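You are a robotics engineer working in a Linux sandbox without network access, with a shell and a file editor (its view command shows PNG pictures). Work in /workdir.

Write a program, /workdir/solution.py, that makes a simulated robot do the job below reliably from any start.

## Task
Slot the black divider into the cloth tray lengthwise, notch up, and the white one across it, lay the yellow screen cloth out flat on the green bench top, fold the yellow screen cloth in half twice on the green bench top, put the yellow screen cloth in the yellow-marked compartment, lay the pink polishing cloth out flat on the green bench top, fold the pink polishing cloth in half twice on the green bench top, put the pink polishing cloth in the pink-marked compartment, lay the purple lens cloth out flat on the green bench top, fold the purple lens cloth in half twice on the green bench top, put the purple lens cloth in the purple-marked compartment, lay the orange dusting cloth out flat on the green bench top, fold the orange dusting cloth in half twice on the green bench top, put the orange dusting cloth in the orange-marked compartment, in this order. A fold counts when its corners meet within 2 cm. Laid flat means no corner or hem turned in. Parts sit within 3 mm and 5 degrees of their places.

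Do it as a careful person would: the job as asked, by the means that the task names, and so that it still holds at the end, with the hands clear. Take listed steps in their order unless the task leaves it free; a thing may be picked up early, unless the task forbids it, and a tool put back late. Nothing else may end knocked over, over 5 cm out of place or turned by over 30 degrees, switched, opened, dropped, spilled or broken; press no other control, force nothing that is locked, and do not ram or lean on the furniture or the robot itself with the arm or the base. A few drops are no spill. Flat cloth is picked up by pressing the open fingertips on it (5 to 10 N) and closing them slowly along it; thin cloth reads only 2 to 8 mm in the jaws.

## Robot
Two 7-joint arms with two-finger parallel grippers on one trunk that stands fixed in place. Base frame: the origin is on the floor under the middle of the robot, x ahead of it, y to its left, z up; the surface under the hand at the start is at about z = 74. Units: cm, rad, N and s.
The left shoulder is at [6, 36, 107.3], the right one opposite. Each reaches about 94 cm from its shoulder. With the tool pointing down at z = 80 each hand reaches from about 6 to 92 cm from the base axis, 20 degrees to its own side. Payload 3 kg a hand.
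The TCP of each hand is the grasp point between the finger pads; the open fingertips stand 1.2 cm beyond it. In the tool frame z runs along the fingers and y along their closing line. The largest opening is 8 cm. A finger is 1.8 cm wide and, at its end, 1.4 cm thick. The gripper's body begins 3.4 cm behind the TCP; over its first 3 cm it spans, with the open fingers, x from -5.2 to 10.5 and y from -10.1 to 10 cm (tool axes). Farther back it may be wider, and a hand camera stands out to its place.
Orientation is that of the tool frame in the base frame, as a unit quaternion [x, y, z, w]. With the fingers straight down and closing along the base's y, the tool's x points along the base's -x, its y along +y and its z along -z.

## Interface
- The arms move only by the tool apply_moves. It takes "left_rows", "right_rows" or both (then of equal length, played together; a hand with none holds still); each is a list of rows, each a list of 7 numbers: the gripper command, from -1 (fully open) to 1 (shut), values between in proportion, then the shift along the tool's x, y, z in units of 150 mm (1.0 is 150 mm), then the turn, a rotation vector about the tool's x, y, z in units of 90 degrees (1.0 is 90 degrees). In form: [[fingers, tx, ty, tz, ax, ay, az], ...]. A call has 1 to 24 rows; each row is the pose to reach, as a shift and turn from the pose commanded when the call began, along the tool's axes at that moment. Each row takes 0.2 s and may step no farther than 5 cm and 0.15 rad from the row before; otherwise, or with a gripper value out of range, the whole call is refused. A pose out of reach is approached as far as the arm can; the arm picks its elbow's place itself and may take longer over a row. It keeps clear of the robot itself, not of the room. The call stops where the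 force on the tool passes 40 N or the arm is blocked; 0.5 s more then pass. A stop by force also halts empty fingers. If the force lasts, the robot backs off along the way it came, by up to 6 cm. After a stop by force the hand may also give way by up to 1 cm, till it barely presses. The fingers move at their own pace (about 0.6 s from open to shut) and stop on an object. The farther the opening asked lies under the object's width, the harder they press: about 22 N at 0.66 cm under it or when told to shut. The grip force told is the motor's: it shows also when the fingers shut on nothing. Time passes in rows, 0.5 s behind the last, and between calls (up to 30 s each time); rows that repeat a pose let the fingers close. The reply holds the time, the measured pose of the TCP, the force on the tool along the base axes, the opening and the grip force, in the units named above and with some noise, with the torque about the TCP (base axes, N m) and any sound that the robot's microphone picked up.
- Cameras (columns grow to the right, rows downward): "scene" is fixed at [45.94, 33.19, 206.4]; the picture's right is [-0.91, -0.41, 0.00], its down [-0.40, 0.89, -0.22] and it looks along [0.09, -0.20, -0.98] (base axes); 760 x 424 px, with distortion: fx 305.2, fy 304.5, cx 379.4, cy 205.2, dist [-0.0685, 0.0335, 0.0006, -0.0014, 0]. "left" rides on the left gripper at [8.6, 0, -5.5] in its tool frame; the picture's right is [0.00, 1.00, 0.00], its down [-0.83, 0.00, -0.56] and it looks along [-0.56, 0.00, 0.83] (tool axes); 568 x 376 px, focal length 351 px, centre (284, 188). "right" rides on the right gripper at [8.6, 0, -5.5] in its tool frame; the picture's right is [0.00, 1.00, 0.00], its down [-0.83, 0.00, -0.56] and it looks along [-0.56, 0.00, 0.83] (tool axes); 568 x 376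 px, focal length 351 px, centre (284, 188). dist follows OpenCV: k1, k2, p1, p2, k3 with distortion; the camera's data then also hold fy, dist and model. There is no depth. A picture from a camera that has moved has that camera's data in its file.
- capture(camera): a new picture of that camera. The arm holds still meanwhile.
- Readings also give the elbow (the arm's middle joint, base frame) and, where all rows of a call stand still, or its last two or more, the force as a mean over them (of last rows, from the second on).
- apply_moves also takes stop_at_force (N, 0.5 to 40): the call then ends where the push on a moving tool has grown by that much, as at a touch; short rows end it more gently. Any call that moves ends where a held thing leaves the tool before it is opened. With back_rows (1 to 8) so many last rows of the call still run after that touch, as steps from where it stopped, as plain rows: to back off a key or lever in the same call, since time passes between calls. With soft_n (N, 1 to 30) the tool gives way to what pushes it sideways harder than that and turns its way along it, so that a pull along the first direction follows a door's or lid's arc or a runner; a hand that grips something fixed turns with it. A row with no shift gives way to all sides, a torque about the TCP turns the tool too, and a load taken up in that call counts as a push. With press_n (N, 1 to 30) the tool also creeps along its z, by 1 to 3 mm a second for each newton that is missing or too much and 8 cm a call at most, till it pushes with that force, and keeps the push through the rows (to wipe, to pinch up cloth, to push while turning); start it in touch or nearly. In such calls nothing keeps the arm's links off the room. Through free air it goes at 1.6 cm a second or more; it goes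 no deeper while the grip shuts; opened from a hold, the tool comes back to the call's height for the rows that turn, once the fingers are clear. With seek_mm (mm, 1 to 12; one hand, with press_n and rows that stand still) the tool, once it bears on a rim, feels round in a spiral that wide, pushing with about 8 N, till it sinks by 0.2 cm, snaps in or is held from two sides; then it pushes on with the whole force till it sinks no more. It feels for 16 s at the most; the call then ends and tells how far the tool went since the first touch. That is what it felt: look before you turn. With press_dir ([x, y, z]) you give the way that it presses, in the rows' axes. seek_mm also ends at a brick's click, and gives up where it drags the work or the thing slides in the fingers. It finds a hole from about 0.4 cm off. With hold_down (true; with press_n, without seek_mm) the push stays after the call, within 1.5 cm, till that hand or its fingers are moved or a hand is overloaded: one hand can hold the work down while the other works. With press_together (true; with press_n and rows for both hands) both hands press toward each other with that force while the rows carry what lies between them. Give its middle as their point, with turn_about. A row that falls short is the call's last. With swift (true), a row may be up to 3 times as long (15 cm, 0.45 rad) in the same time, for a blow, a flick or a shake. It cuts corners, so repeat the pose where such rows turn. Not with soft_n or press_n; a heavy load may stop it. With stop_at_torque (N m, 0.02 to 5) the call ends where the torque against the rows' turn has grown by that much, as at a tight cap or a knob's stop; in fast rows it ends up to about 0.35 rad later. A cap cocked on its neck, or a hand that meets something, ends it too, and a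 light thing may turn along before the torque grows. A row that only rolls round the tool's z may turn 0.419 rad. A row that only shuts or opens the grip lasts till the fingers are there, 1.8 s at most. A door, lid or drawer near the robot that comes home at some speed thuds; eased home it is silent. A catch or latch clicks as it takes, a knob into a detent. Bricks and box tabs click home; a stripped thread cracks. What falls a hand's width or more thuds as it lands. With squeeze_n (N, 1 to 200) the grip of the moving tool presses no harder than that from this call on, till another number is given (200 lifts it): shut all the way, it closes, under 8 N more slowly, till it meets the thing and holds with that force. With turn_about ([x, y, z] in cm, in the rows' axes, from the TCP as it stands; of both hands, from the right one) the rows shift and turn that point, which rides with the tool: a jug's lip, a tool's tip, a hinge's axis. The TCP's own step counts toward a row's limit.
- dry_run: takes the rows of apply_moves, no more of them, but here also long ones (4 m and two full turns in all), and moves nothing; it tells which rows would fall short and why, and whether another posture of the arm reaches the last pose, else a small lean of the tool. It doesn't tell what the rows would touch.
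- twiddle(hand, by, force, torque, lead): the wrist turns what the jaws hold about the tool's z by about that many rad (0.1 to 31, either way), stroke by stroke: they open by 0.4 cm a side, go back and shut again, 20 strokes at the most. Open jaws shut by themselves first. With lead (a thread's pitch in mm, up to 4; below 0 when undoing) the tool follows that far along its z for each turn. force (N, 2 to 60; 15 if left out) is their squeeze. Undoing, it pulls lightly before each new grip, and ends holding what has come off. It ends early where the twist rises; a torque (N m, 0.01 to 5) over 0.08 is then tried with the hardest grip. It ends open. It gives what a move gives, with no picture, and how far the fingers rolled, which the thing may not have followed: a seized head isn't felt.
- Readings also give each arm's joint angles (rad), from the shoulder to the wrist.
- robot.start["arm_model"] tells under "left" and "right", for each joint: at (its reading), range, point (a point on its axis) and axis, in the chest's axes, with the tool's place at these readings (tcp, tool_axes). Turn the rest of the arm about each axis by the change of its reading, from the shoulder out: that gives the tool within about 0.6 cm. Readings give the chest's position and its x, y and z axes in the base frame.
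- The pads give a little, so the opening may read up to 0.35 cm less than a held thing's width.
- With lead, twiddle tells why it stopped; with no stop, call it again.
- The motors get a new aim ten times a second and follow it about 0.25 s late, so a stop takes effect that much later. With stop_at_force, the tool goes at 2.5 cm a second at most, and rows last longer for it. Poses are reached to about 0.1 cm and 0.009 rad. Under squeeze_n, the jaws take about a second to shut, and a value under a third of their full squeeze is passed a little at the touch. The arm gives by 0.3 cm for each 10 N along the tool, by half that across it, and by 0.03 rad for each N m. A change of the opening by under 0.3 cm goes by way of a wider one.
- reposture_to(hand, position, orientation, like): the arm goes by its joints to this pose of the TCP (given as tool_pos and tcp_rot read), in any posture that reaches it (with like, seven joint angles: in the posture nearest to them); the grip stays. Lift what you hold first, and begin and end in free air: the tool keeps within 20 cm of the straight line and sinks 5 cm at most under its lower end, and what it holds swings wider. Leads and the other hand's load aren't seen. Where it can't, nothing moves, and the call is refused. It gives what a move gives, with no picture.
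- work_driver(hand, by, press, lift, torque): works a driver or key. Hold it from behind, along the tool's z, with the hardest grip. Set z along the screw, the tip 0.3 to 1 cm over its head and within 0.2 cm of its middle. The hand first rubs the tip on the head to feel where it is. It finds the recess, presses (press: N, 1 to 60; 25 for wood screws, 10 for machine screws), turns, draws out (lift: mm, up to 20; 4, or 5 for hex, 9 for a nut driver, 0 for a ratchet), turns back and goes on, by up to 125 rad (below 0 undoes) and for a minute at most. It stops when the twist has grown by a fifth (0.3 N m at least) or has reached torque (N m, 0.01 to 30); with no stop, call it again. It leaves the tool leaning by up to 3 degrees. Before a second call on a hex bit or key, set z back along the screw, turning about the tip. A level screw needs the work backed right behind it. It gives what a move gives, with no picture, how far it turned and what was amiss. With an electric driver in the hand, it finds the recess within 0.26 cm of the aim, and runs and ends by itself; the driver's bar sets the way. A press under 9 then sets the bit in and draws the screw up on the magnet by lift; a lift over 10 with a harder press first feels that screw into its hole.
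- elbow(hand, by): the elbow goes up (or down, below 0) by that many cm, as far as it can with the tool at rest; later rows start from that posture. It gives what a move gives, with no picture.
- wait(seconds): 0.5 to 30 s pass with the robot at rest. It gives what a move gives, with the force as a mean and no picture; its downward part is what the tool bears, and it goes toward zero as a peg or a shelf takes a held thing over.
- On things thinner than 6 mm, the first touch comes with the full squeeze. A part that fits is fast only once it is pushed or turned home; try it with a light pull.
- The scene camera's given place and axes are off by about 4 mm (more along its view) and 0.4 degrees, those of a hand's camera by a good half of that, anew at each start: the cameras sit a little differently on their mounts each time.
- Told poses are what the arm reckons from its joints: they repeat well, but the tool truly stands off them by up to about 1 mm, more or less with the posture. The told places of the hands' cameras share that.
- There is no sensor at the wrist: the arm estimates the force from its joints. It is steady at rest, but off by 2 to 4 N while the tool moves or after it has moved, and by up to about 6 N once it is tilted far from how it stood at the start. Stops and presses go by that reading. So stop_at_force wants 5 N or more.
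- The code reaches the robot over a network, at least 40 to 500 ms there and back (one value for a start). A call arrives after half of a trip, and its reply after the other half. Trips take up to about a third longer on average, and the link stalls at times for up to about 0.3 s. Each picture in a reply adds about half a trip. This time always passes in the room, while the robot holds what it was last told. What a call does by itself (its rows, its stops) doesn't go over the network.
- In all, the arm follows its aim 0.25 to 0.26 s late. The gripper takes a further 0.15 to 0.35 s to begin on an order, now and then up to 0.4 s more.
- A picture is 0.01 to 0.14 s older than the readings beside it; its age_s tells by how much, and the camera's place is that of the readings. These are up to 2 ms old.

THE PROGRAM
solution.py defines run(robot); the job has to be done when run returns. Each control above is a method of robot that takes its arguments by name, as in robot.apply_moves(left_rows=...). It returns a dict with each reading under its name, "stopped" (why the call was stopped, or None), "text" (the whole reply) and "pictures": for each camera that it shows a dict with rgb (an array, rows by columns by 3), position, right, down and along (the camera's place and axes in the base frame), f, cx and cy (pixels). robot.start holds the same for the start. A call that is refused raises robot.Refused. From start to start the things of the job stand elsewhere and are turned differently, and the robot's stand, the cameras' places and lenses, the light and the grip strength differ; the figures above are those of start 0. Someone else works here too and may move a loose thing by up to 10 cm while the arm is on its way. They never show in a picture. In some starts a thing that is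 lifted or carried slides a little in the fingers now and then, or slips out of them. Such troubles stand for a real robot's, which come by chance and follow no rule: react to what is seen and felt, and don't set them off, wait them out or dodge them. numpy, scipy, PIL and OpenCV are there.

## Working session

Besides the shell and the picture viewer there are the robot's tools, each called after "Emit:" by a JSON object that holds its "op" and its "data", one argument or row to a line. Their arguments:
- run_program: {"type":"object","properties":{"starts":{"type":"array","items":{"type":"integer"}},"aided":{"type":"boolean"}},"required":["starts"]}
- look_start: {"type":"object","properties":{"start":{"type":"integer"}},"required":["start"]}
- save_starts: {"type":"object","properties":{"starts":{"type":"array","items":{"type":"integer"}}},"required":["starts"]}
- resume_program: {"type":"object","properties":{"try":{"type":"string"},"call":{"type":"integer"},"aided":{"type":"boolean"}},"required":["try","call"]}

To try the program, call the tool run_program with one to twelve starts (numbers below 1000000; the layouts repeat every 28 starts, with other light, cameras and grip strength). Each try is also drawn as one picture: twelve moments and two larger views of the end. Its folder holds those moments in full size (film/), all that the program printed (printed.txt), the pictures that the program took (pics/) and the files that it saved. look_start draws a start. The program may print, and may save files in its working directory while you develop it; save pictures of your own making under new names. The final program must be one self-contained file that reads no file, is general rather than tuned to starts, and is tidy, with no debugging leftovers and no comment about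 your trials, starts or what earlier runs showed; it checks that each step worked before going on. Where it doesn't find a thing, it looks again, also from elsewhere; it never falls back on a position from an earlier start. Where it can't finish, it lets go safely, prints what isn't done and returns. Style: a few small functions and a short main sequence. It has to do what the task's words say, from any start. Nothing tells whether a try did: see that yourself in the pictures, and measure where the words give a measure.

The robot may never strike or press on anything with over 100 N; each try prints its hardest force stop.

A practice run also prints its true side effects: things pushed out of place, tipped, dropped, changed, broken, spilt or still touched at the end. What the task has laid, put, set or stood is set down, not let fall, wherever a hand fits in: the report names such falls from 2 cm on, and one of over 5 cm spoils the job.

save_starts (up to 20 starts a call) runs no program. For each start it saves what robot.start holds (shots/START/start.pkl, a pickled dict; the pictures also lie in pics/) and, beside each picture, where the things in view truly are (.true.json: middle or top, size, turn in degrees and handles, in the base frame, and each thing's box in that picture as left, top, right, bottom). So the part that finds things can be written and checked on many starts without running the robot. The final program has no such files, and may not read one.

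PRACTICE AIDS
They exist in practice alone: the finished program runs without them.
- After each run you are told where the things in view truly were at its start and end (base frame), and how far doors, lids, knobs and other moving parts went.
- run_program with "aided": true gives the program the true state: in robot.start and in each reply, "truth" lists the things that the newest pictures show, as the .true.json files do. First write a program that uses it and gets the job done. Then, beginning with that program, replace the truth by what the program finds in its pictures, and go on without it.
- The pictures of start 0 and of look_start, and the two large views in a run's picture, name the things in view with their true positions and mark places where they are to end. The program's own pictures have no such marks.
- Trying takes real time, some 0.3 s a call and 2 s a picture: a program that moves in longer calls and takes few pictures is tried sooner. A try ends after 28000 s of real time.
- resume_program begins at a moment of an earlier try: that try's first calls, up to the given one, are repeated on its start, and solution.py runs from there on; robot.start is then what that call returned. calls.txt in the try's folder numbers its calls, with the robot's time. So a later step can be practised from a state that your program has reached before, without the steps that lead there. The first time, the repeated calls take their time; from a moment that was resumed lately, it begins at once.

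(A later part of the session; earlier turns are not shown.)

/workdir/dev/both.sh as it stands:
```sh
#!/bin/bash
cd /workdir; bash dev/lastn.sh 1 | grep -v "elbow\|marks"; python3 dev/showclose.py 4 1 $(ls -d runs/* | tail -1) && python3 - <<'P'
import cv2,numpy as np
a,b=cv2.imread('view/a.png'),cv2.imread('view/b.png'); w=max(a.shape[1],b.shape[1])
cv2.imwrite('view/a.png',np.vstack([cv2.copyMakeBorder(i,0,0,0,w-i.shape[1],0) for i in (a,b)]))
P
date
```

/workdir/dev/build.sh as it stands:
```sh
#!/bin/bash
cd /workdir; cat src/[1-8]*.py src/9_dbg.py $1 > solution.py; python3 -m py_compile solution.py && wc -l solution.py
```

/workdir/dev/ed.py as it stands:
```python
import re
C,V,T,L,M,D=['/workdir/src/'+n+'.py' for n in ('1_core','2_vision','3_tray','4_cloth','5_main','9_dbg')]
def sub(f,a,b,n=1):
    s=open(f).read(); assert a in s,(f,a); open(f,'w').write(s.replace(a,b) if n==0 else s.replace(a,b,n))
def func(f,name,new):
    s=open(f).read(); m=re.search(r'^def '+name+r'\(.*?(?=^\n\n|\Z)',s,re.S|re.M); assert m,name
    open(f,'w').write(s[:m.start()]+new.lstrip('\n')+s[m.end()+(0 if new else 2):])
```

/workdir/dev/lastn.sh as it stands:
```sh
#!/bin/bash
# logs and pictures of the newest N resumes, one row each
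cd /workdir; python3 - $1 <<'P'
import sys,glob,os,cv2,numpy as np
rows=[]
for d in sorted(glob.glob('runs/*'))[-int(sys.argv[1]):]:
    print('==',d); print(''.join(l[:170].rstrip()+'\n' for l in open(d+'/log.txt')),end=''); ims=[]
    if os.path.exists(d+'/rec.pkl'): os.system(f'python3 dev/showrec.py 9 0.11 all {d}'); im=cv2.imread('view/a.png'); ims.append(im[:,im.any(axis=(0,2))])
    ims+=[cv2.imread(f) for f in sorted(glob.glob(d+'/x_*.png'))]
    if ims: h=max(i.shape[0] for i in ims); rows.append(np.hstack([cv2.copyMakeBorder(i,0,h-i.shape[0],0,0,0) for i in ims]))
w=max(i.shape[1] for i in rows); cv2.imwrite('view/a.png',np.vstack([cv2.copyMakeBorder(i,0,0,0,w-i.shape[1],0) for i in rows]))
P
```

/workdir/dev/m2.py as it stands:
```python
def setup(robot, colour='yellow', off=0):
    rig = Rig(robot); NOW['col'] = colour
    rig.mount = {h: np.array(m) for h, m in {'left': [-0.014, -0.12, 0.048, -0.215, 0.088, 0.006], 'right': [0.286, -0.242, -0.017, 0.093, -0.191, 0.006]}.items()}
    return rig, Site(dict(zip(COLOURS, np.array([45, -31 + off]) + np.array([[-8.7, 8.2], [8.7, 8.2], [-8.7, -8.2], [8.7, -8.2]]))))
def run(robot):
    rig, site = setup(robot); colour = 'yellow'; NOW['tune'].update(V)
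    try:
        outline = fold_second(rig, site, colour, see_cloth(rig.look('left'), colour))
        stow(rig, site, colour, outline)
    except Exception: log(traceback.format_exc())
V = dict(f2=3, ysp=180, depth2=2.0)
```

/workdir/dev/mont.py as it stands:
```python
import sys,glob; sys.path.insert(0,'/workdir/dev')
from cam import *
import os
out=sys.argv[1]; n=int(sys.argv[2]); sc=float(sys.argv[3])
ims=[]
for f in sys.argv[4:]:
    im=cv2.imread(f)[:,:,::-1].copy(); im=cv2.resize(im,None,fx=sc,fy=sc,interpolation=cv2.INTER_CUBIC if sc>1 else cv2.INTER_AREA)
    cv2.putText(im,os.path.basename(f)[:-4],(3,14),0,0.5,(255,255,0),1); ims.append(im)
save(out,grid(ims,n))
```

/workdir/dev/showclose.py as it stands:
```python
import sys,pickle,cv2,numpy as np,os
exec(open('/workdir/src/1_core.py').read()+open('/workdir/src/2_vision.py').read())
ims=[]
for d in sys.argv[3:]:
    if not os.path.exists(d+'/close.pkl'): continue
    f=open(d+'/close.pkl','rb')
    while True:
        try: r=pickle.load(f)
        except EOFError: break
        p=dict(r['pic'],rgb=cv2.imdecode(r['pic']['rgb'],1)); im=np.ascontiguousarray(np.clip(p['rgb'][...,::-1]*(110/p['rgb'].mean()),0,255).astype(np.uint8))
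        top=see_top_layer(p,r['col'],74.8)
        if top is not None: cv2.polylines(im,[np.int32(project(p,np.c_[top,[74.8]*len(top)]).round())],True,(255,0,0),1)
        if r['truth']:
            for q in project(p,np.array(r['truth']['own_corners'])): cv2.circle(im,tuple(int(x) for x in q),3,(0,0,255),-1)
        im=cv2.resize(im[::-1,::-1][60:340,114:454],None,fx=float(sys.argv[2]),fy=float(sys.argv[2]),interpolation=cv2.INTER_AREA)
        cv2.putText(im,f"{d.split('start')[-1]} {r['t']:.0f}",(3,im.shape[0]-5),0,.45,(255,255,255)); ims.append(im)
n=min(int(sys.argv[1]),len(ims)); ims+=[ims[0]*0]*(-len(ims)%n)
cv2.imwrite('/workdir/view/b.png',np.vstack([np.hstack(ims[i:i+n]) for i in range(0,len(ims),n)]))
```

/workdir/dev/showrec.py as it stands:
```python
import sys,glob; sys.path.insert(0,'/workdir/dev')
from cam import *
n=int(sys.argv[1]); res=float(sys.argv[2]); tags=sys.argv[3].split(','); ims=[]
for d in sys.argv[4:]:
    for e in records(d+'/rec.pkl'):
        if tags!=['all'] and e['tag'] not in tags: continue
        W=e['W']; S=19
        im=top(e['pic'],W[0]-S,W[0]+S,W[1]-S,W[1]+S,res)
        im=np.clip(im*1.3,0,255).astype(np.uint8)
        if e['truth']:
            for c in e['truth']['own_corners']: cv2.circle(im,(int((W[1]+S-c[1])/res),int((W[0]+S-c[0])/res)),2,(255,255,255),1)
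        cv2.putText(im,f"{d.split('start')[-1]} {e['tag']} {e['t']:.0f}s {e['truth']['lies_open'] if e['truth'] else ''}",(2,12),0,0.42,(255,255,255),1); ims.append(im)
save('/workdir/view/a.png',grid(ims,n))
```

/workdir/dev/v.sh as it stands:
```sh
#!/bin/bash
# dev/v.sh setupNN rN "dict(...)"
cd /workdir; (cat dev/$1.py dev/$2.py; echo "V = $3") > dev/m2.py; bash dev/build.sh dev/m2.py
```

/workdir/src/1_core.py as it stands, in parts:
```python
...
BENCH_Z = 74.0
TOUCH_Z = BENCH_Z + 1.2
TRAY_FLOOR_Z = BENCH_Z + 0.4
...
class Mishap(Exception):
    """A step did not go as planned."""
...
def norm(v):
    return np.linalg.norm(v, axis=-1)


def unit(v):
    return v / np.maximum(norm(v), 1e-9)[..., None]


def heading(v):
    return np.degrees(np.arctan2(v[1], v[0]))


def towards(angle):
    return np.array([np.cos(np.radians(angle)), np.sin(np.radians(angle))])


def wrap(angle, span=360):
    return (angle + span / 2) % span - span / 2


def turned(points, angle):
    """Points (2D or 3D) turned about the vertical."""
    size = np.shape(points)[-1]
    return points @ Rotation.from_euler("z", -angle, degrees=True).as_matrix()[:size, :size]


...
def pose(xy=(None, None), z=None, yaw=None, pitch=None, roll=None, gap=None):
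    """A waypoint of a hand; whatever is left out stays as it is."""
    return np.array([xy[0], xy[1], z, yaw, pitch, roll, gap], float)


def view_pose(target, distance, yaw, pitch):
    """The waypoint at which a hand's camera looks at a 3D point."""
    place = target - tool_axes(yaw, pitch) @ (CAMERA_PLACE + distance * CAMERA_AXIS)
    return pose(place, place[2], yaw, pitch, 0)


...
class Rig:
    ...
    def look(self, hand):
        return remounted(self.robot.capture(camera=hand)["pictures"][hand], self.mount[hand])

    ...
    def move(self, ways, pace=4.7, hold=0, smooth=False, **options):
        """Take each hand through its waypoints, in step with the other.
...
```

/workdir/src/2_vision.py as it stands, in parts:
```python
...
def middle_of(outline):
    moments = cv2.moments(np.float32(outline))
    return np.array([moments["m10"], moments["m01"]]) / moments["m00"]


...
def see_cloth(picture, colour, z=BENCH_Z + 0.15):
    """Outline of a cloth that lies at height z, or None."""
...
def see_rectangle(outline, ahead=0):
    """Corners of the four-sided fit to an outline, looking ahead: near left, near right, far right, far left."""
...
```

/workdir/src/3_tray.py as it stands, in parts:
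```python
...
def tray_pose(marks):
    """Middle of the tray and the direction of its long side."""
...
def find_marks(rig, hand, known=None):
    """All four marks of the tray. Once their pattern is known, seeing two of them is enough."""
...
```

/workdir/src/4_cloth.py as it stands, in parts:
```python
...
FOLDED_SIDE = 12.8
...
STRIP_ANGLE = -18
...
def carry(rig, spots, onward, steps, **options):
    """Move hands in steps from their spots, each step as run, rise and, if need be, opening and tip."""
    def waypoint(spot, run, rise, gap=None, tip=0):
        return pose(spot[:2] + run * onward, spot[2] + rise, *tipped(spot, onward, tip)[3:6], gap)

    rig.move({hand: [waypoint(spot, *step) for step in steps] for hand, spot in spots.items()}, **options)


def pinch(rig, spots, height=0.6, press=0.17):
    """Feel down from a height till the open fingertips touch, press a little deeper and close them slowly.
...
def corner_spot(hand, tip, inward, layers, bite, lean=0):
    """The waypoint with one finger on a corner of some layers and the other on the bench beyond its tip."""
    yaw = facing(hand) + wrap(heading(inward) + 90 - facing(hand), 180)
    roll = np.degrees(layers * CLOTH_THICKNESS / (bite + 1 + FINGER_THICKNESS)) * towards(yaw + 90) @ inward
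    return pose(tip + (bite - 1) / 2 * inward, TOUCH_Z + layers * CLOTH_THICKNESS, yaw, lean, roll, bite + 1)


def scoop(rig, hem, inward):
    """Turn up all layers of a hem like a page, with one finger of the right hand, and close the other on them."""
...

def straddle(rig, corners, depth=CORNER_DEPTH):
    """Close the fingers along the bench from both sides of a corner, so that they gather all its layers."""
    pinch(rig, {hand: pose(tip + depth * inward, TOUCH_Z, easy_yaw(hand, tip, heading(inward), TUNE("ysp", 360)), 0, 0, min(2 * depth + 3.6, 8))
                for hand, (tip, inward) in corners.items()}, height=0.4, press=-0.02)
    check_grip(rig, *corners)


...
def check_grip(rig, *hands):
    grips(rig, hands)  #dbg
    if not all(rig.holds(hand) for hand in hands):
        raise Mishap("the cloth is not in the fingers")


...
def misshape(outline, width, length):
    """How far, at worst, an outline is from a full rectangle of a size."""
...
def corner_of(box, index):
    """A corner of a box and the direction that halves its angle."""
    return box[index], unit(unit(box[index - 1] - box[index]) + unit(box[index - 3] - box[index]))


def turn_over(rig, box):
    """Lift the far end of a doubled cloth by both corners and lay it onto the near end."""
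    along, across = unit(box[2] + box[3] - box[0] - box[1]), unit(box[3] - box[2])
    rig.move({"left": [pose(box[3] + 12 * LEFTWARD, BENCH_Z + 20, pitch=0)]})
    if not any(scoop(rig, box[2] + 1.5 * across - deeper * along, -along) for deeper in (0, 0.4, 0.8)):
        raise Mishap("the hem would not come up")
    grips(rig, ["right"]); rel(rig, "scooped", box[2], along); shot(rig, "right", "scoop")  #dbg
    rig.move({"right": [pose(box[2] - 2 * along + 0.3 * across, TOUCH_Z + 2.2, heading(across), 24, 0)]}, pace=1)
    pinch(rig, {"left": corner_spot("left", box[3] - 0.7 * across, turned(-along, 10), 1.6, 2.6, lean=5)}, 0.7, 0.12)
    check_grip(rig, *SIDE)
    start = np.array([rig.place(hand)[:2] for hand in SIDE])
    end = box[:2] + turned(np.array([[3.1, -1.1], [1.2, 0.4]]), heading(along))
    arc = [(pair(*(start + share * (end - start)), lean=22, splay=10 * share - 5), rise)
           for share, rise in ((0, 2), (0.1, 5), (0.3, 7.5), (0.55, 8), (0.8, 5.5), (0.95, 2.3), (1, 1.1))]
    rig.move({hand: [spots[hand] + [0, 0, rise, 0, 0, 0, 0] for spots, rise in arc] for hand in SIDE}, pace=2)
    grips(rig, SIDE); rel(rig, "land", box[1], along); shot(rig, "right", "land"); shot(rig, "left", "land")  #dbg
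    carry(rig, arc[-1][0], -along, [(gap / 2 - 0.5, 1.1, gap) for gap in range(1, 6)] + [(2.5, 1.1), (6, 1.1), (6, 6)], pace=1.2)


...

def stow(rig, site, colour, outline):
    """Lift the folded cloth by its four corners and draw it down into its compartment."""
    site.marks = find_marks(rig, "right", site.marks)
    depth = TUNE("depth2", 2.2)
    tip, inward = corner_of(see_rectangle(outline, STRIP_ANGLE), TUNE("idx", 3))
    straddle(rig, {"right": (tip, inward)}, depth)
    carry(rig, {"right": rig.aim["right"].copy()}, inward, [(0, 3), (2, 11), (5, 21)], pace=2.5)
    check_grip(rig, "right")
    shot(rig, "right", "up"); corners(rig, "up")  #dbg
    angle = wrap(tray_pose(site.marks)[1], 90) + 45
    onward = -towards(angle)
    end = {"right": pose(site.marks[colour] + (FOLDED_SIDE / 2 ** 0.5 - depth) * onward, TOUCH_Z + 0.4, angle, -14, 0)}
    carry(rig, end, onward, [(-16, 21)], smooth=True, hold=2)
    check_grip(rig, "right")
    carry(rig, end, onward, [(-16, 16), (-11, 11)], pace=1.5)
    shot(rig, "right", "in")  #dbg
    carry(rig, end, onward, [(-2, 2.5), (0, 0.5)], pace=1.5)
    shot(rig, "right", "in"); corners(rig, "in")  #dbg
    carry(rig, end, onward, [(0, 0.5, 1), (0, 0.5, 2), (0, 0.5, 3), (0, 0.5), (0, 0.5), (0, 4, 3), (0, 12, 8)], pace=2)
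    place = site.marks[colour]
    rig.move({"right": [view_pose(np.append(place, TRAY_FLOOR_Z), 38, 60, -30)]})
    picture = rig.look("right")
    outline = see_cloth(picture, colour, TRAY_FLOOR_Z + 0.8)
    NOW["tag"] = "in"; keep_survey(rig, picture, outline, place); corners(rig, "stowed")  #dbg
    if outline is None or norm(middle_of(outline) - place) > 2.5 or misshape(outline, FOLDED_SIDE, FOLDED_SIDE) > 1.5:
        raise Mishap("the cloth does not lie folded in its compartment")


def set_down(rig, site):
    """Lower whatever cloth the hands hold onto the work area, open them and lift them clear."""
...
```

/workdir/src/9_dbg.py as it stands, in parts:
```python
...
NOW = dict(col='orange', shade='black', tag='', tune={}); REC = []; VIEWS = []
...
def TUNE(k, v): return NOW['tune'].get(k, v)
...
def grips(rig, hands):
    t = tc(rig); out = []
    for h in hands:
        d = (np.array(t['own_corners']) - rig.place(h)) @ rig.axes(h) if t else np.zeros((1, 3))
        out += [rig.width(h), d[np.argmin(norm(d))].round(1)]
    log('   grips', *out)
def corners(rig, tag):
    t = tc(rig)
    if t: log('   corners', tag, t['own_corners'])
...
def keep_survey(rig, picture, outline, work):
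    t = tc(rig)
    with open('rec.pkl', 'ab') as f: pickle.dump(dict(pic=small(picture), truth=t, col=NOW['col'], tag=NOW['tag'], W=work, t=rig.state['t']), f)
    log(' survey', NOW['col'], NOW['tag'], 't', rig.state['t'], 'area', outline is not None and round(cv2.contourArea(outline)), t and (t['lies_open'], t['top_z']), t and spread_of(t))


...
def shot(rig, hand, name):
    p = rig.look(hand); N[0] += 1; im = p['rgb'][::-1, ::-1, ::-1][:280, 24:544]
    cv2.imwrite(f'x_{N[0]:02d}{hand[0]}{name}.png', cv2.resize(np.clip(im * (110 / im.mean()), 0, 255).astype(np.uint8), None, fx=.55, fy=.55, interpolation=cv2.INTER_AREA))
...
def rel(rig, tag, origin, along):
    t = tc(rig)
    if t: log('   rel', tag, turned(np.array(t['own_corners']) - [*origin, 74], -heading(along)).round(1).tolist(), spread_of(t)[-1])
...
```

View /workdir/view/a.png

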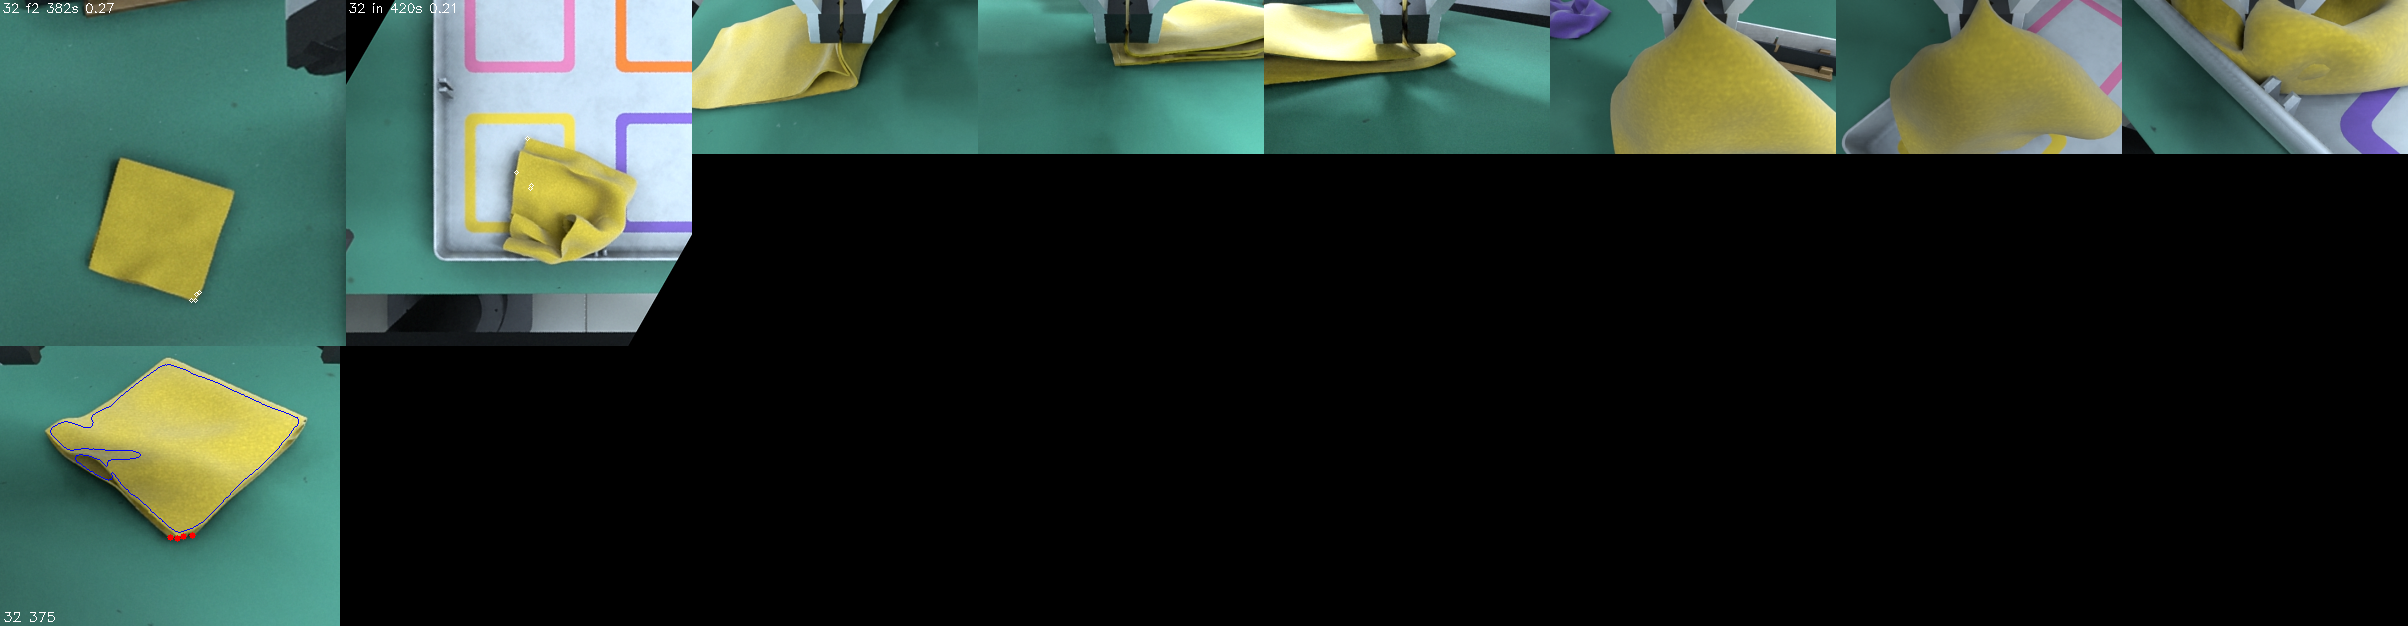

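```bash
cd /workdir && python3 - <<'P'
exec(open('dev/ed.py').read())
func(L,'stow','''def stow(rig, site, colour, outline):
    """Lift the folded cloth by its four corners and draw it down into its compartment."""
    def slope(tip, diagonal, steps):
        return {"right": [pose(tip + run * towards(diagonal), BENCH_Z + rise, diagonal - 45 + swing, TUNE("sw", 0.8) * swing, 0) for run, rise, swing in steps]}

    site.marks = find_marks(rig, "right", site.marks)
    box = see_rectangle(outline, STRIP_ANGLE)
    tip, inward = corner_of(box, 1)
    take_corner(rig, tip, unit(box[0] - tip))
    grips(rig, ["right"]); rel(rig, "scooped", tip, turned(inward, -45)); shot(rig, "right", "scoop")  #dbg
    rig.move(slope(tip, heading(inward), [(7, 7, -20), (12, 13, -45), (16, 23, -45)]), pace=2)
    check_grip(rig, "right")
    shot(rig, "right", "up"); corners(rig, "up")  #dbg
    diagonal = wrap(tray_pose(site.marks)[1], 90) + 135
    place = site.marks[colour]
    tip = place - FOLDED_SIDE / 2 ** 0.5 * towards(diagonal)
    rig.move(slope(tip, diagonal, [(20, 23, -45)]), smooth=True, hold=2)
    check_grip(rig, "right")
    side_shot(rig, "left", np.append(place, 86), -70, 50, 45)  #dbg
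    rig.move(slope(tip, diagonal, [(20, 18.5, -45), (14, 13.3, -45), (8, 8, -35), (4.5, 4.8, -20), (2.5, 3.1, -10)]), pace=1.5)
    shot(rig, "right", "in"); rel(rig, "in", tip, towards(diagonal - 45)); shot(rig, "left", "in")  #dbg
    carry(rig, {"right": rig.aim["right"].copy()}, -towards(diagonal + 45), [(0, 0, 1), (0, 0, 2), (0, 0, 3), (0, 0), (0, 0), (0.3, 2.3), (3, 4), (3, 10)], pace=1.5)
    rig.move({"right": [view_pose(np.append(place, TRAY_FLOOR_Z), 38, 60, -30)]})
    picture = rig.look("right")
    outline = see_cloth(picture, colour, TRAY_FLOOR_Z + 0.8)
    NOW["tag"] = "in"; keep_survey(rig, picture, outline, place); rel(rig, "stowed", tip, towards(diagonal - 45))  #dbg
    if outline is None or norm(middle_of(outline) - place) > 2.5 or misshape(outline, FOLDED_SIDE, FOLDED_SIDE) > 1.5:
        raise Mishap("the cloth does not lie folded in its compartment")
''')
sub(L,'''    if not any(scoop(rig, box[2] + 1.5 * across - deeper * along, -along) for deeper in (0, 0.4, 0.8)):
        raise Mishap("the hem would not come up")
''','''    take_corner(rig, box[2], -along)
''')
sub(L,'''def straddle(''','''def take_corner(rig, tip, inward):
    """Scoop up a corner of several layers, along the hem that has the cloth on its right."""
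    if not any(scoop(rig, tip + 1.5 * turned(inward, -90) + deeper * inward, inward) for deeper in (0, 0.4, 0.8)):
        raise Mishap("the corner would not come up")


def straddle(''')
open(D,'a').write('''
def side_shot(rig, hand, target, yaw, pitch, dist):
    rig.move({hand: [view_pose(target, dist, yaw, pitch)]}); shot(rig, hand, 'side')
''')
P
bash dev/v.sh setup32 r8 "dict(f2=3)"
```

```text
1192 solution.py
```

Emit:
{"op": "resume_program", "data": {
  "try": "046_start32",
  "call": 134,
  "aided": true
}}

```text
start 32: the program ran to its end; ended at 421 s after 38 calls; force stops 0; side effects: none; picture: runs/067_start32/film.png
truly, at the start (base frame, cm): black divider middle [68.6, 5.7, 76.5], turned -80.0 degrees; white divider middle [73.8, 6.6, 76.5], turned -80.0 degrees; yellow screen cloth middle [35.2, 27.4, 75.7], its own corners [[38.9, 26.5, 74.1], [34.3, 35.1, 74.1], [31.3, 21.8, 74.6], [36.6, 16.1, 74.2]], 22% lying open; green bench top top [63.0, 2.5, 74.0], turned 90.0 degrees; yellow-marked compartment top [36.3, -22.8, 74.4], turned -90.0 degrees; pink polishing cloth middle [37.8, 51.6, 75.8], its own corners [[39.9, 44.9, 74.1], [32.3, 53.0, 74.1], [33.4, 63.5, 74.1], [42.4, 48.2, 74.2]], 38% lying open; pink-marked compartment top [53.7, -22.8, 74.4], turned -90.0 degrees; purple lens cloth middle [59.2, 52.7, 75.5], its own corners [[61.9, 57.5, 74.1], [56.0, 63.1, 74.1], [49.4, 58.6, 75.8], [58.7, 49.1, 74.1]], 38% lying open; purple-marked compartment top [36.3, -39.2, 74.4], turned -90.0 degrees; orange dusting cloth middle [64.5, 19.1, 77.4], its own corners [[62.5, 12.9, 74.9], [57.1, 19.4, 74.1], [61.9, 18.4, 78.7], [74.6, 16.9, 77.0]], 23% lying open; orange-marked compartment top [53.7, -39.2,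 74.4], turned -90.0 degrees; divider stand middle [71.2, 6.1, 75.0], turned -80.0 degrees; cloth tray middle [45.0, -31.0, 76.0], turned -90.0 degrees
truly, at the end (base frame, cm): black divider middle [68.6, 5.8, 76.5], turned -80.0 degrees; white divider middle [73.7, 6.6, 76.5], turned -80.0 degrees; yellow screen cloth middle [33.9, -22.1, 76.4], its own corners [[43.3, -27.7, 75.7], [24.3, -26.3, 74.1], [39.2, -12.8, 78.2], [42.7, -27.3, 75.1]], 40% lying open; green bench top top [63.0, 2.5, 74.0], turned 90.0 degrees; yellow-marked compartment top [36.3, -22.8, 74.4], turned -90.0 degrees; pink polishing cloth middle [37.8, 51.6, 75.8], its own corners [[39.9, 44.9, 74.1], [32.3, 53.0, 74.1], [33.4, 63.5, 74.1], [42.4, 48.2, 74.2]], 38% lying open; pink-marked compartment top [53.7, -22.8, 74.4], turned -90.0 degrees; purple lens cloth middle [59.2, 52.7, 75.5], its own corners [[61.9, 57.5, 74.1], [56.0, 63.1, 74.1], [49.4, 58.6, 75.8], [58.7, 49.1, 74.1]], 38% lying open; purple-marked compartment top [36.3, -39.2, 74.4], turned -90.0 degrees; orange dusting cloth middle [84.3, 33.4, 76.1], its own corners [[79.6, 31.6, 74.1], [77.7, 32.6, 74.1], [78.4, 37.2, 74.2], [85.6, 31.7, 74.1]], 25% lying open; orange-marked compartment top [53.7, -39.2, 74.4], turned -90.0 degrees; cloth tray middle [45.0, -31.0, 76.0], turned -90.0 degrees
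```

```bash
cd /workdir && bash dev/both.sh
```

```text
== runs/067_start32
   grips 0.21 [ 0.2 -0.1  0.7]
   rel scooped [[-4.3, 1.5, 2.7], [-4.1, 1.3, 2.9], [-25.8, 0.8, 0.1], [-25.2, 0.3, 0.9]] 21.9
   pinch 362.8 0 [75.48] [(4.2, 0.26)]
   grips 0.26 [-10.7  -1.4   0.4] 0.18 [ 0.2 -0.   0.7]
   grips 0.26 [-9.6  1.2  5.1] 0.18 [0.2 0.  0.7]
   rel land [[1.3, 0.8, 1.3], [1.2, 0.5, 1.6], [0.7, 0.2, 0.0], [1.0, -0.2, 0.1]] 1.7
   rel top [-0.52 -0.27] [[-0.8, 0.3, 0.5], [-0.6, -0.0, 0.7], [-0.0, -0.1, 0.1], [0.4, -0.3, 0.2]] 1.4
 survey yellow f2 t 382.9 area 160 (0.27, 75.8) [0.5 0.5 0.8 0.9 1.1 1.4]
  shape [12.49 12.57 13.02 12.63] blunt 0.35 ragged 0.24
   grips 0.26 [0.1 0.  0.3]
   rel scooped [[1.5, 4.0, 3.4], [4.2, 1.6, 3.5], [0.5, 0.8, 0.2], [2.1, 4.5, 2.7]] 5.0
   grips 0.26 [0.3 0.  0.3]
   corners up [[48.2, 12.1, 97.0], [53.2, 20.2, 78.4], [41.2, 4.6, 77.6], [48.2, 12.0, 95.9]]
   grips 0.23 [ 0.2 -0.   0.3]
   !! 410.2 {'left': 16.477250525314105}
   rel in [[1.7, 1.7, 3.0], [2.8, 18.4, 0.1], [16.7, 3.4, 3.3], [2.1, 1.6, 2.0]] 20.7
 survey yellow in t 420.4 area 262 (0.4, 80.0) [ 0.9 15.2 15.7 18.5 19.1 20.5]
   rel stowed [[1.4, -0.6, 1.7], [2.8, 18.4, 0.1], [16.3, 3.5, 4.2], [1.8, -0.0, 1.1]] 20.5
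Traceback (most recent call last):
  File "solution.py", line 1190, in run
    stow(rig, site, colour, outline)
    ~~~~^^^^^^^^^^^^^^^^^^^^^^^^^^^^
  File "solution.py", line 1053, in stow
    raise Mishap("the cloth does not lie folded in its compartment")
<run_path>.Mishap: the cloth does not lie folded in its compartment

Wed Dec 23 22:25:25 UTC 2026
```

View /workdir/view/a.png

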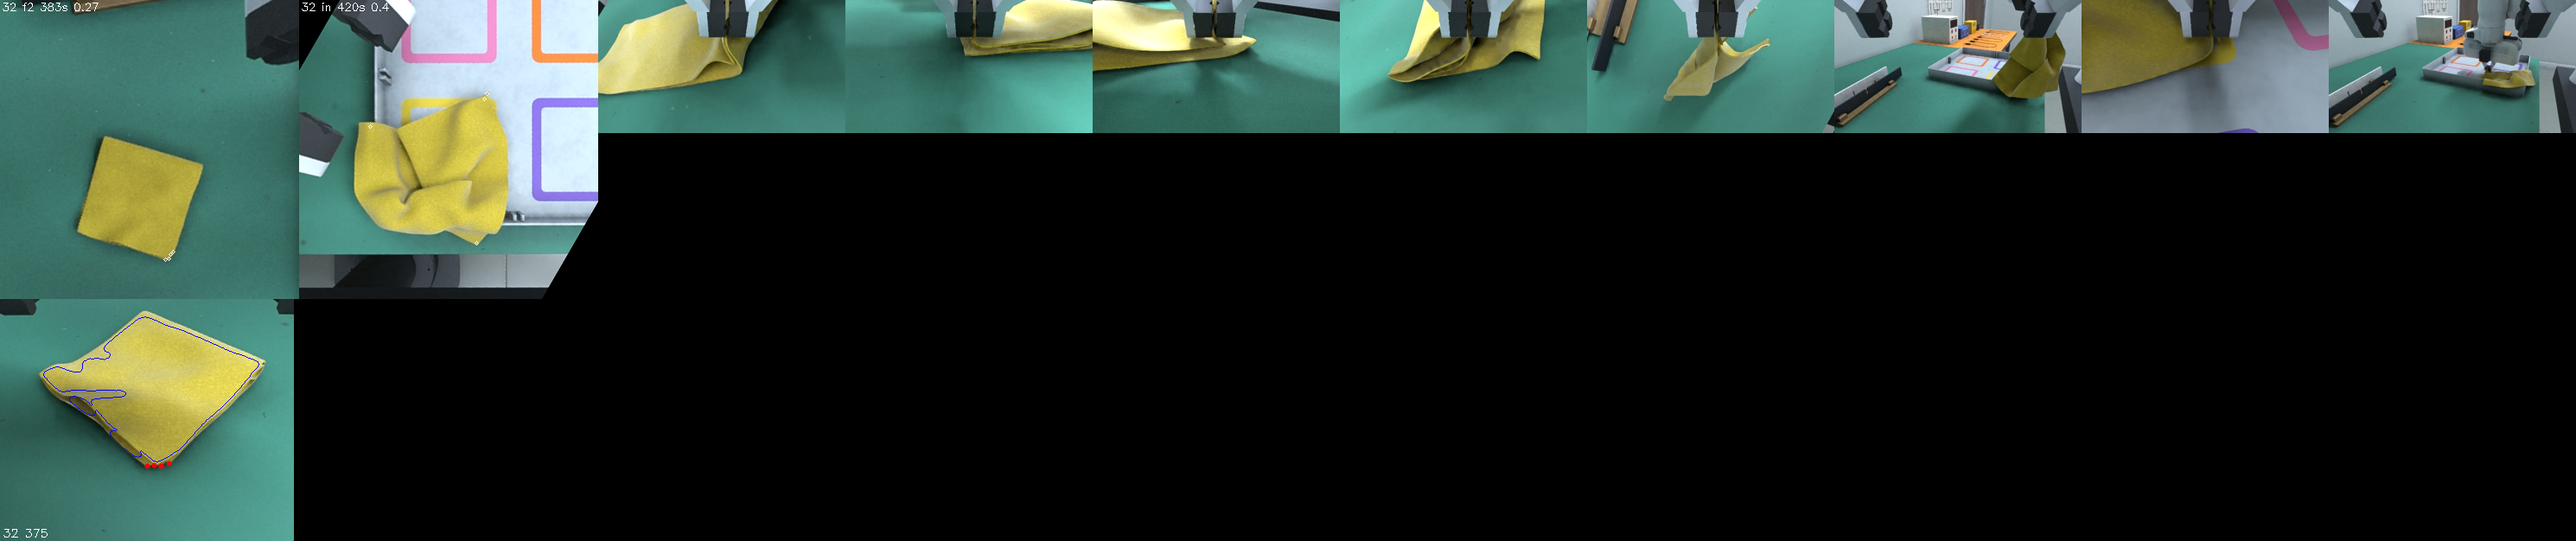

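```bash
cd /workdir && python3 - <<'P'
exec(open('dev/ed.py').read())
func(L,'stow','''def stow(rig, site, colour, outline):
    """Lift the folded cloth by its four corners and draw it down into its compartment."""
    site.marks = find_marks(rig, "right", site.marks)
    bite, h = TUNE("bite", 4), TUNE("h", 0.8)
    tip, inward = corner_of(see_rectangle(outline, STRIP_ANGLE), 1)
    pinch(rig, {"right": corner_spot("right", tip, inward, 3, bite)}, 0.7, 0.15)
    grips(rig, ["right"]); rel(rig, "pinched", tip, inward); shot(rig, "right", "scoop")  #dbg
    carry(rig, {"right": pose(tip + bite * inward, TOUCH_Z, heading(inward) + 90, 0, 0)}, inward, [(0, 2), (3, 7), (8, 13), (12, 21)], pace=2)
    check_grip(rig, "right")
    shot(rig, "right", "up"); rel(rig, "up", tip, inward)  #dbg
    diagonal = wrap(tray_pose(site.marks)[1], 90) - 135
    place, inward = site.marks[colour], towards(diagonal)
    tip = place - (FOLDED_SIDE / 2 ** 0.5 - 0.7) * inward
    end = {"right": pose(tip + bite * inward, TOUCH_Z + 0.4, diagonal + 90, 0, 0)}
    carry(rig, end, inward, [(15, 21)], smooth=True, hold=2)
    check_grip(rig, "right")
    side_shot(rig, "left", np.append(place, 84), -90, 35, 45)  #dbg
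    carry(rig, end, inward, [(15, 15.5), (9, 10), (3, 4.5), (0, h)], pace=1.5)
    shot(rig, "right", "in"); rel(rig, "in", tip, inward)  #dbg
    carry(rig, end, inward, [(-gap / 2, h, gap) for gap in (1, 2, 3)] + [(-1.5, h)] * 3 + [(-1.5, 4), (-4, 5), (-4, 10)], pace=1.5)
    rig.move({"right": [view_pose(np.append(place, TRAY_FLOOR_Z), 38, 0, -20), pose(gap=8)]})
    picture = rig.look("right")
    outline = see_cloth(picture, colour, TRAY_FLOOR_Z + 0.8)
    NOW["tag"] = "in"; keep_survey(rig, picture, outline, place); rel(rig, "stowed", tip, inward)  #dbg
    if outline is None or norm(middle_of(outline) - place) > 2.5 or misshape(outline, FOLDED_SIDE, FOLDED_SIDE) > 1.5:
        raise Mishap("the cloth does not lie folded in its compartment")
''')
P
cat dev/lastn.sh; bash dev/v.sh setup32 r8 "dict(f2=3)"
```

```text
#!/bin/bash
# logs and pictures of the newest N resumes, one row each
cd /workdir; python3 - $1 <<'P'
import sys,glob,os,cv2,numpy as np
rows=[]
for d in sorted(glob.glob('runs/*'))[-int(sys.argv[1]):]:
    print('==',d); print(''.join(l[:170].rstrip()+'\n' for l in open(d+'/log.txt')),end=''); ims=[]
    if os.path.exists(d+'/rec.pkl'): os.system(f'python3 dev/showrec.py 9 0.11 all {d}'); im=cv2.imread('view/a.png'); ims.append(im[:,im.any(axis=(0,2))])
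    ims+=[cv2.imread(f) for f in sorted(glob.glob(d+'/x_*.png'))]
    if ims: h=max(i.shape[0] for i in ims); rows.append(np.hstack([cv2.copyMakeBorder(i,0,h-i.shape[0],0,0,0) for i in ims]))
w=max(i.shape[1] for i in rows); cv2.imwrite('view/a.png',np.vstack([cv2.copyMakeBorder(i,0,0,0,w-i.shape[1],0) for i in rows]))
P
1190 solution.py
```

Emit:
{"op": "resume_program", "data": {
  "try": "046_start32",
  "call": 134,
  "aided": true
}}

```text
start 32: the program ran to its end; ended at 432 s after 42 calls; force stops 0; side effects: none; picture: runs/068_start32/film.png
truly, at the start (base frame, cm): black divider middle [68.6, 5.7, 76.5], turned -80.0 degrees; white divider middle [73.8, 6.6, 76.5], turned -80.0 degrees; yellow screen cloth middle [35.2, 27.4, 75.7], its own corners [[38.9, 26.5, 74.1], [34.3, 35.1, 74.1], [31.3, 21.8, 74.6], [36.6, 16.1, 74.2]], 22% lying open; green bench top top [63.0, 2.5, 74.0], turned 90.0 degrees; yellow-marked compartment top [36.3, -22.8, 74.4], turned -90.0 degrees; pink polishing cloth middle [37.8, 51.6, 75.8], its own corners [[39.9, 44.9, 74.1], [32.3, 53.0, 74.1], [33.4, 63.5, 74.1], [42.4, 48.2, 74.2]], 38% lying open; pink-marked compartment top [53.7, -22.8, 74.4], turned -90.0 degrees; purple lens cloth middle [59.2, 52.7, 75.5], its own corners [[61.9, 57.5, 74.1], [56.0, 63.1, 74.1], [49.4, 58.6, 75.8], [58.7, 49.1, 74.1]], 38% lying open; purple-marked compartment top [36.3, -39.2, 74.4], turned -90.0 degrees; orange dusting cloth middle [64.5, 19.1, 77.4], its own corners [[62.5, 12.9, 74.9], [57.1, 19.4, 74.1], [61.9, 18.4, 78.7], [74.6, 16.9, 77.0]], 23% lying open; orange-marked compartment top [53.7, -39.2, 74.4], turned -90.0 degrees; divider stand middle [71.2, 6.1, 75.0], turned -80.0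 degrees; cloth tray middle [45.0, -31.0, 76.0], turned -90.0 degrees
truly, at the end (base frame, cm): black divider middle [68.6, 5.8, 76.5], turned -80.0 degrees; white divider middle [73.7, 6.6, 76.5], turned -80.0 degrees; yellow screen cloth middle [30.2, -24.7, 76.4], its own corners [[36.0, -17.6, 75.9], [34.0, -26.6, 74.7], [23.0, -17.5, 74.1], [25.5, -17.6, 76.4]], 30% lying open; green bench top top [63.0, 2.5, 74.0], turned 90.0 degrees; yellow-marked compartment top [36.3, -22.8, 74.4], turned -90.0 degrees; pink polishing cloth middle [37.8, 51.6, 75.8], its own corners [[39.9, 44.9, 74.1], [32.3, 53.0, 74.1], [33.4, 63.5, 74.1], [42.4, 48.2, 74.2]], 38% lying open; pink-marked compartment top [53.7, -22.8, 74.4], turned -90.0 degrees; purple lens cloth middle [59.2, 52.7, 75.5], its own corners [[61.9, 57.5, 74.1], [56.0, 63.1, 74.1], [49.4, 58.6, 75.8], [58.7, 49.1, 74.1]], 38% lying open; purple-marked compartment top [36.3, -39.2, 74.4], turned -90.0 degrees; orange dusting cloth middle [84.3, 33.4, 76.1], its own corners [[79.6, 31.6, 74.1], [77.7, 32.6, 74.1], [78.4, 37.2, 74.2], [85.6, 31.7, 74.1]], 25% lying open; orange-marked compartment top [53.7, -39.2, 74.4], turned -90.0 degrees; cloth tray middle [45.0, -31.0, 76.0], turned -90.0 degrees; divider stand middle [71.2, 6.1, 75.0], turned -80.0 degrees
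```

```bash
cd /workdir && rm -f $(ls -d runs/* | tail -1)/x_0[123]*; bash dev/both.sh
```

```text
== runs/068_start32
   grips 0.23 [-0.1 -0.  -0.1]
   rel scooped [[-4.4, 1.7, 3.3], [-4.2, 1.7, 3.6], [-25.8, 0.8, 0.1], [-25.2, 0.3, 0.9]] 21.9
   pinch 373.6 0 [75.48] [(3.2, 0.26)]
   grips 0.26 [-10.8  -1.4  -0.5] 0.23 [-0.2 -0.1 -0. ]
   grips 0.29 [-9.8  1.   4.5] 0.23 [-0.2 -0.  -0.1]
   rel land [[1.2, 0.8, 2.0], [1.2, 0.6, 2.4], [1.9, -0.4, 0.1], [2.5, -0.5, 0.7]] 2.6
   rel top [-0.33 -0.46] [[-0.1, -0.2, 0.4], [1.3, -1.3, 0.5], [2.8, -1.6, 0.1], [3.3, -1.8, 0.5]] 3.7
 survey yellow f2 t 392.3 area 167 (0.29, 75.8) [0.7 1.6 1.8 2.1 3.2 3.7]
  shape [12.17 14.01 12.78 13.05] blunt 1.20 ragged 1.05
   pinch 407.3 0 [75.48] [(4.5, 0.29)]
   grips 0.29 [ 0.2 -0.  -0. ]
   rel pinched [[3.8, 0.8, 1.4], [3.7, -0.2, 1.6], [1.6, -1.8, 0.1], [2.3, -2.4, 0.2]] 3.7
   grips 0.26 [ 0.2  0.  -0. ]
   rel up [[16.0, 0.7, 22.0], [16.1, -0.2, 22.1], [9.4, -8.0, 0.9], [8.5, -6.8, 1.2]] 23.8
   grips 0.26 [ 0.4  0.  -0. ]
   !! 421.6 {'right': 24.063437229220693}
   rel in [[18.7, 1.1, 21.3], [18.7, -0.4, 21.4], [14.4, -14.3, 2.6], [11.3, -12.0, 4.0]] 24.6
 survey yellow in t 431.9 area 231 (0.3, 80.1) [ 3.4  9.3 10.5 12.5 13.1 14.3]
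   rel stowed [[4.9, -3.8, 1.9], [12.7, 1.1, 0.7], [14.0, -13.1, 0.1], [12.3, -11.2, 2.4]] 14.3
Traceback (most recent call last):
  File "solution.py", line 1188, in run
    stow(rig, site, colour, outline)
    ~~~~^^^^^^^^^^^^^^^^^^^^^^^^^^^^
  File "solution.py", line 1051, in stow
    raise Mishap("the cloth does not lie folded in its compartment")
<run_path>.Mishap: the cloth does not lie folded in its compartment

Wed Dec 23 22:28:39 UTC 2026
```

View /workdir/view/a.png

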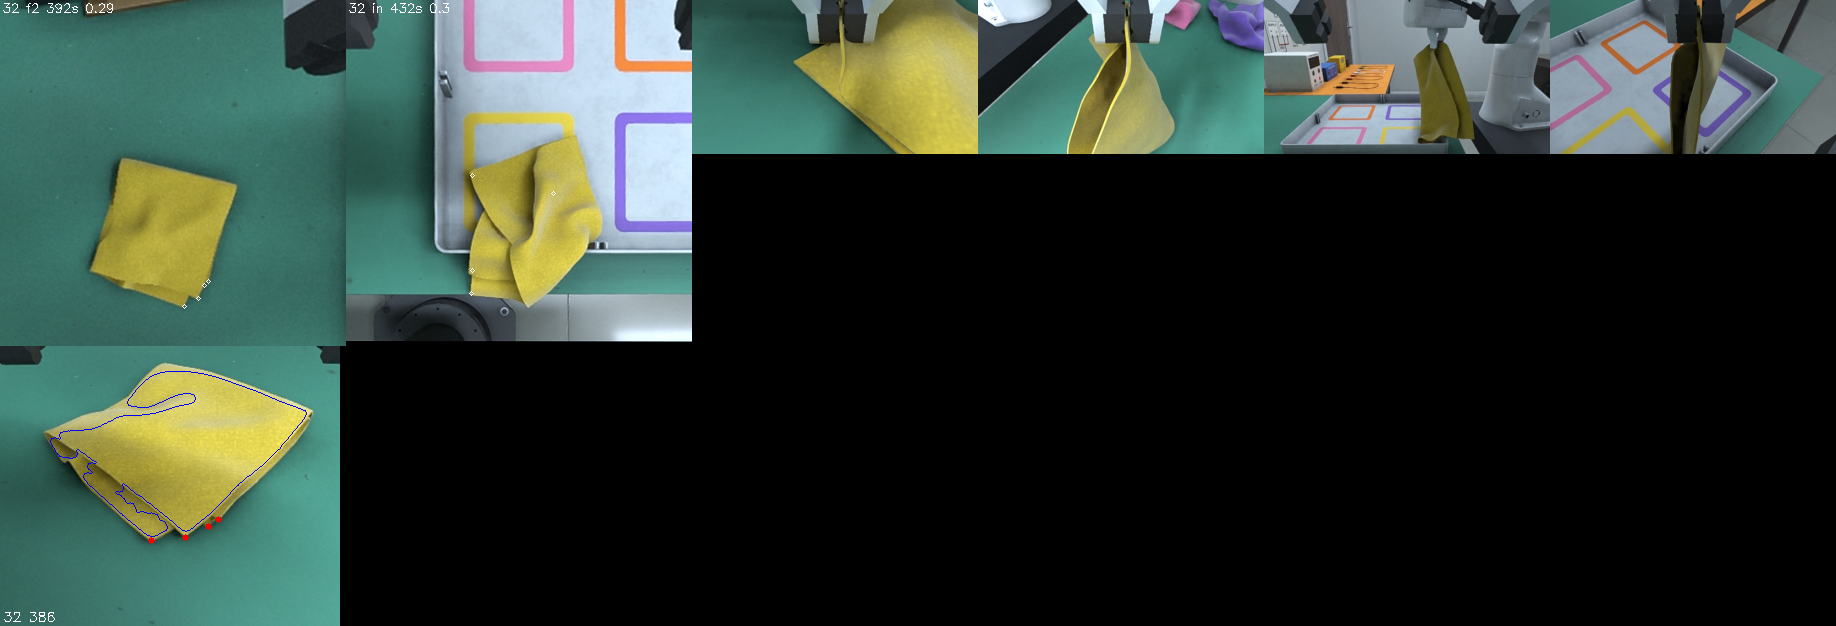

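```bash
cd /workdir; tail -12 runs/063_start32/log.txt | head -0; grep -v "marks\|elbow" runs/063_start32/log.txt | cut -c1-150 | sed -n 8,20p; tail -22 runs/063_start32/calls.txt | cut -c1-80; tail -26 runs/066_start32/calls.txt | head -8 | cut -c1-80; grep -n "" runs/068_start32/trace.txt | sed -n '3,4p;30,33p' | cut -c1-220; python3 dev/showrec.py 2 0.09 in runs/063_start32; cp view/a.png view/c.png; python3 dev/mont.py view/a.png 4 1.3 view/c.png runs/063_start32/x_0[456]*
```

```text
 survey yellow f2 t 386.1 area 157 (0.26, 75.6) [0.4 0.5 0.6 0.7 0.7 0.9]
  shape [12.66 12.59 12.72 12.14] blunt 0.38 ragged 0.30
   pinch 401.1 0 [75.17] [(-0.1, 0.62)]
   grips 0.62 [ 0.9 -0.2  0.6]
   grips 0.62 [ 1.  -0.1  0.7]
   corners up [[38.8, 7.5, 96.9], [39.5, 6.9, 97.5], [39.7, 7.3, 95.0], [39.7, 7.3, 95.5]]
   grips 0.62 [ 1.  -0.2  0.6]
   corners in [[30.1, -28.3, 77.2], [31.2, -28.6, 77.6], [30.8, -28.4, 74.8], [30.8, -28.4, 75.5]]
 survey yellow in t 421.1 area 131 (0.21, 78.4) [0.7 1.  1.2 1.3 2.  2.3]
   corners stowed [[31.7, -30.0, 75.8], [32.4, -29.9, 75.8], [31.1, -28.6, 74.5], [31.8, -29.2, 74.9]]
  shape [11.29 12.77  9.3  12.58] blunt 1.45 ragged 1.22
Traceback (most recent call last):
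  File "solution.py", line 1179, in run
151 378.1 s apply_moves
152 378.1 s capture
153 381.4 s apply_moves
154 383.2 s reposture_to
155 386.1 s reposture_to
156 386.2 s capture
157 388.2 s apply_moves
158 388.2 s capture
159 391.7 s apply_moves
160 394.0 s apply_moves
161 400.3 s apply_moves
162 401.1 s apply_moves
163 403.8 s apply_moves
164 403.9 s capture
165 406.5 s apply_moves
166 408.9 s apply_moves
167 408.9 s capture
168 411.7 s apply_moves
169 411.8 s capture
170 419.8 s apply_moves
171 421.1 s apply_moves
172 421.2 s capture
145 367.3 s apply_moves
146 367.4 s capture
147 367.5 s capture
148 370.9 s apply_moves
149 372.4 s apply_moves
150 374.8 s apply_moves
151 374.9 s capture
152 377.4 s apply_moves
3:348.7 r [56.98 -2.66 75.19 97.7   0.19  0.47  6.47] F[-1.1  1.4  1.6] q[ 0.05  0.81  0.52  1.9  -0.67  0.61 -0.7 ] {'stop_at_force': 5} stopped in row 12 (right hand): the force on the tool changed by as much as was as
4:353.6 r [55.31 -0.58 77.62 82.98  0.1  26.46  0.  ] F[1.4 0.3 0. ] q[-0.01  0.95  0.66  1.63 -0.28  1.09 -0.74] {} 
```

View /workdir/view/a.png

```text
read_image /workdir/view/a.png failed: ret.returncode=1, ret.stderr=b'convert: the picture is 4400x550 pixels; each side may be at most 4096\n'
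```

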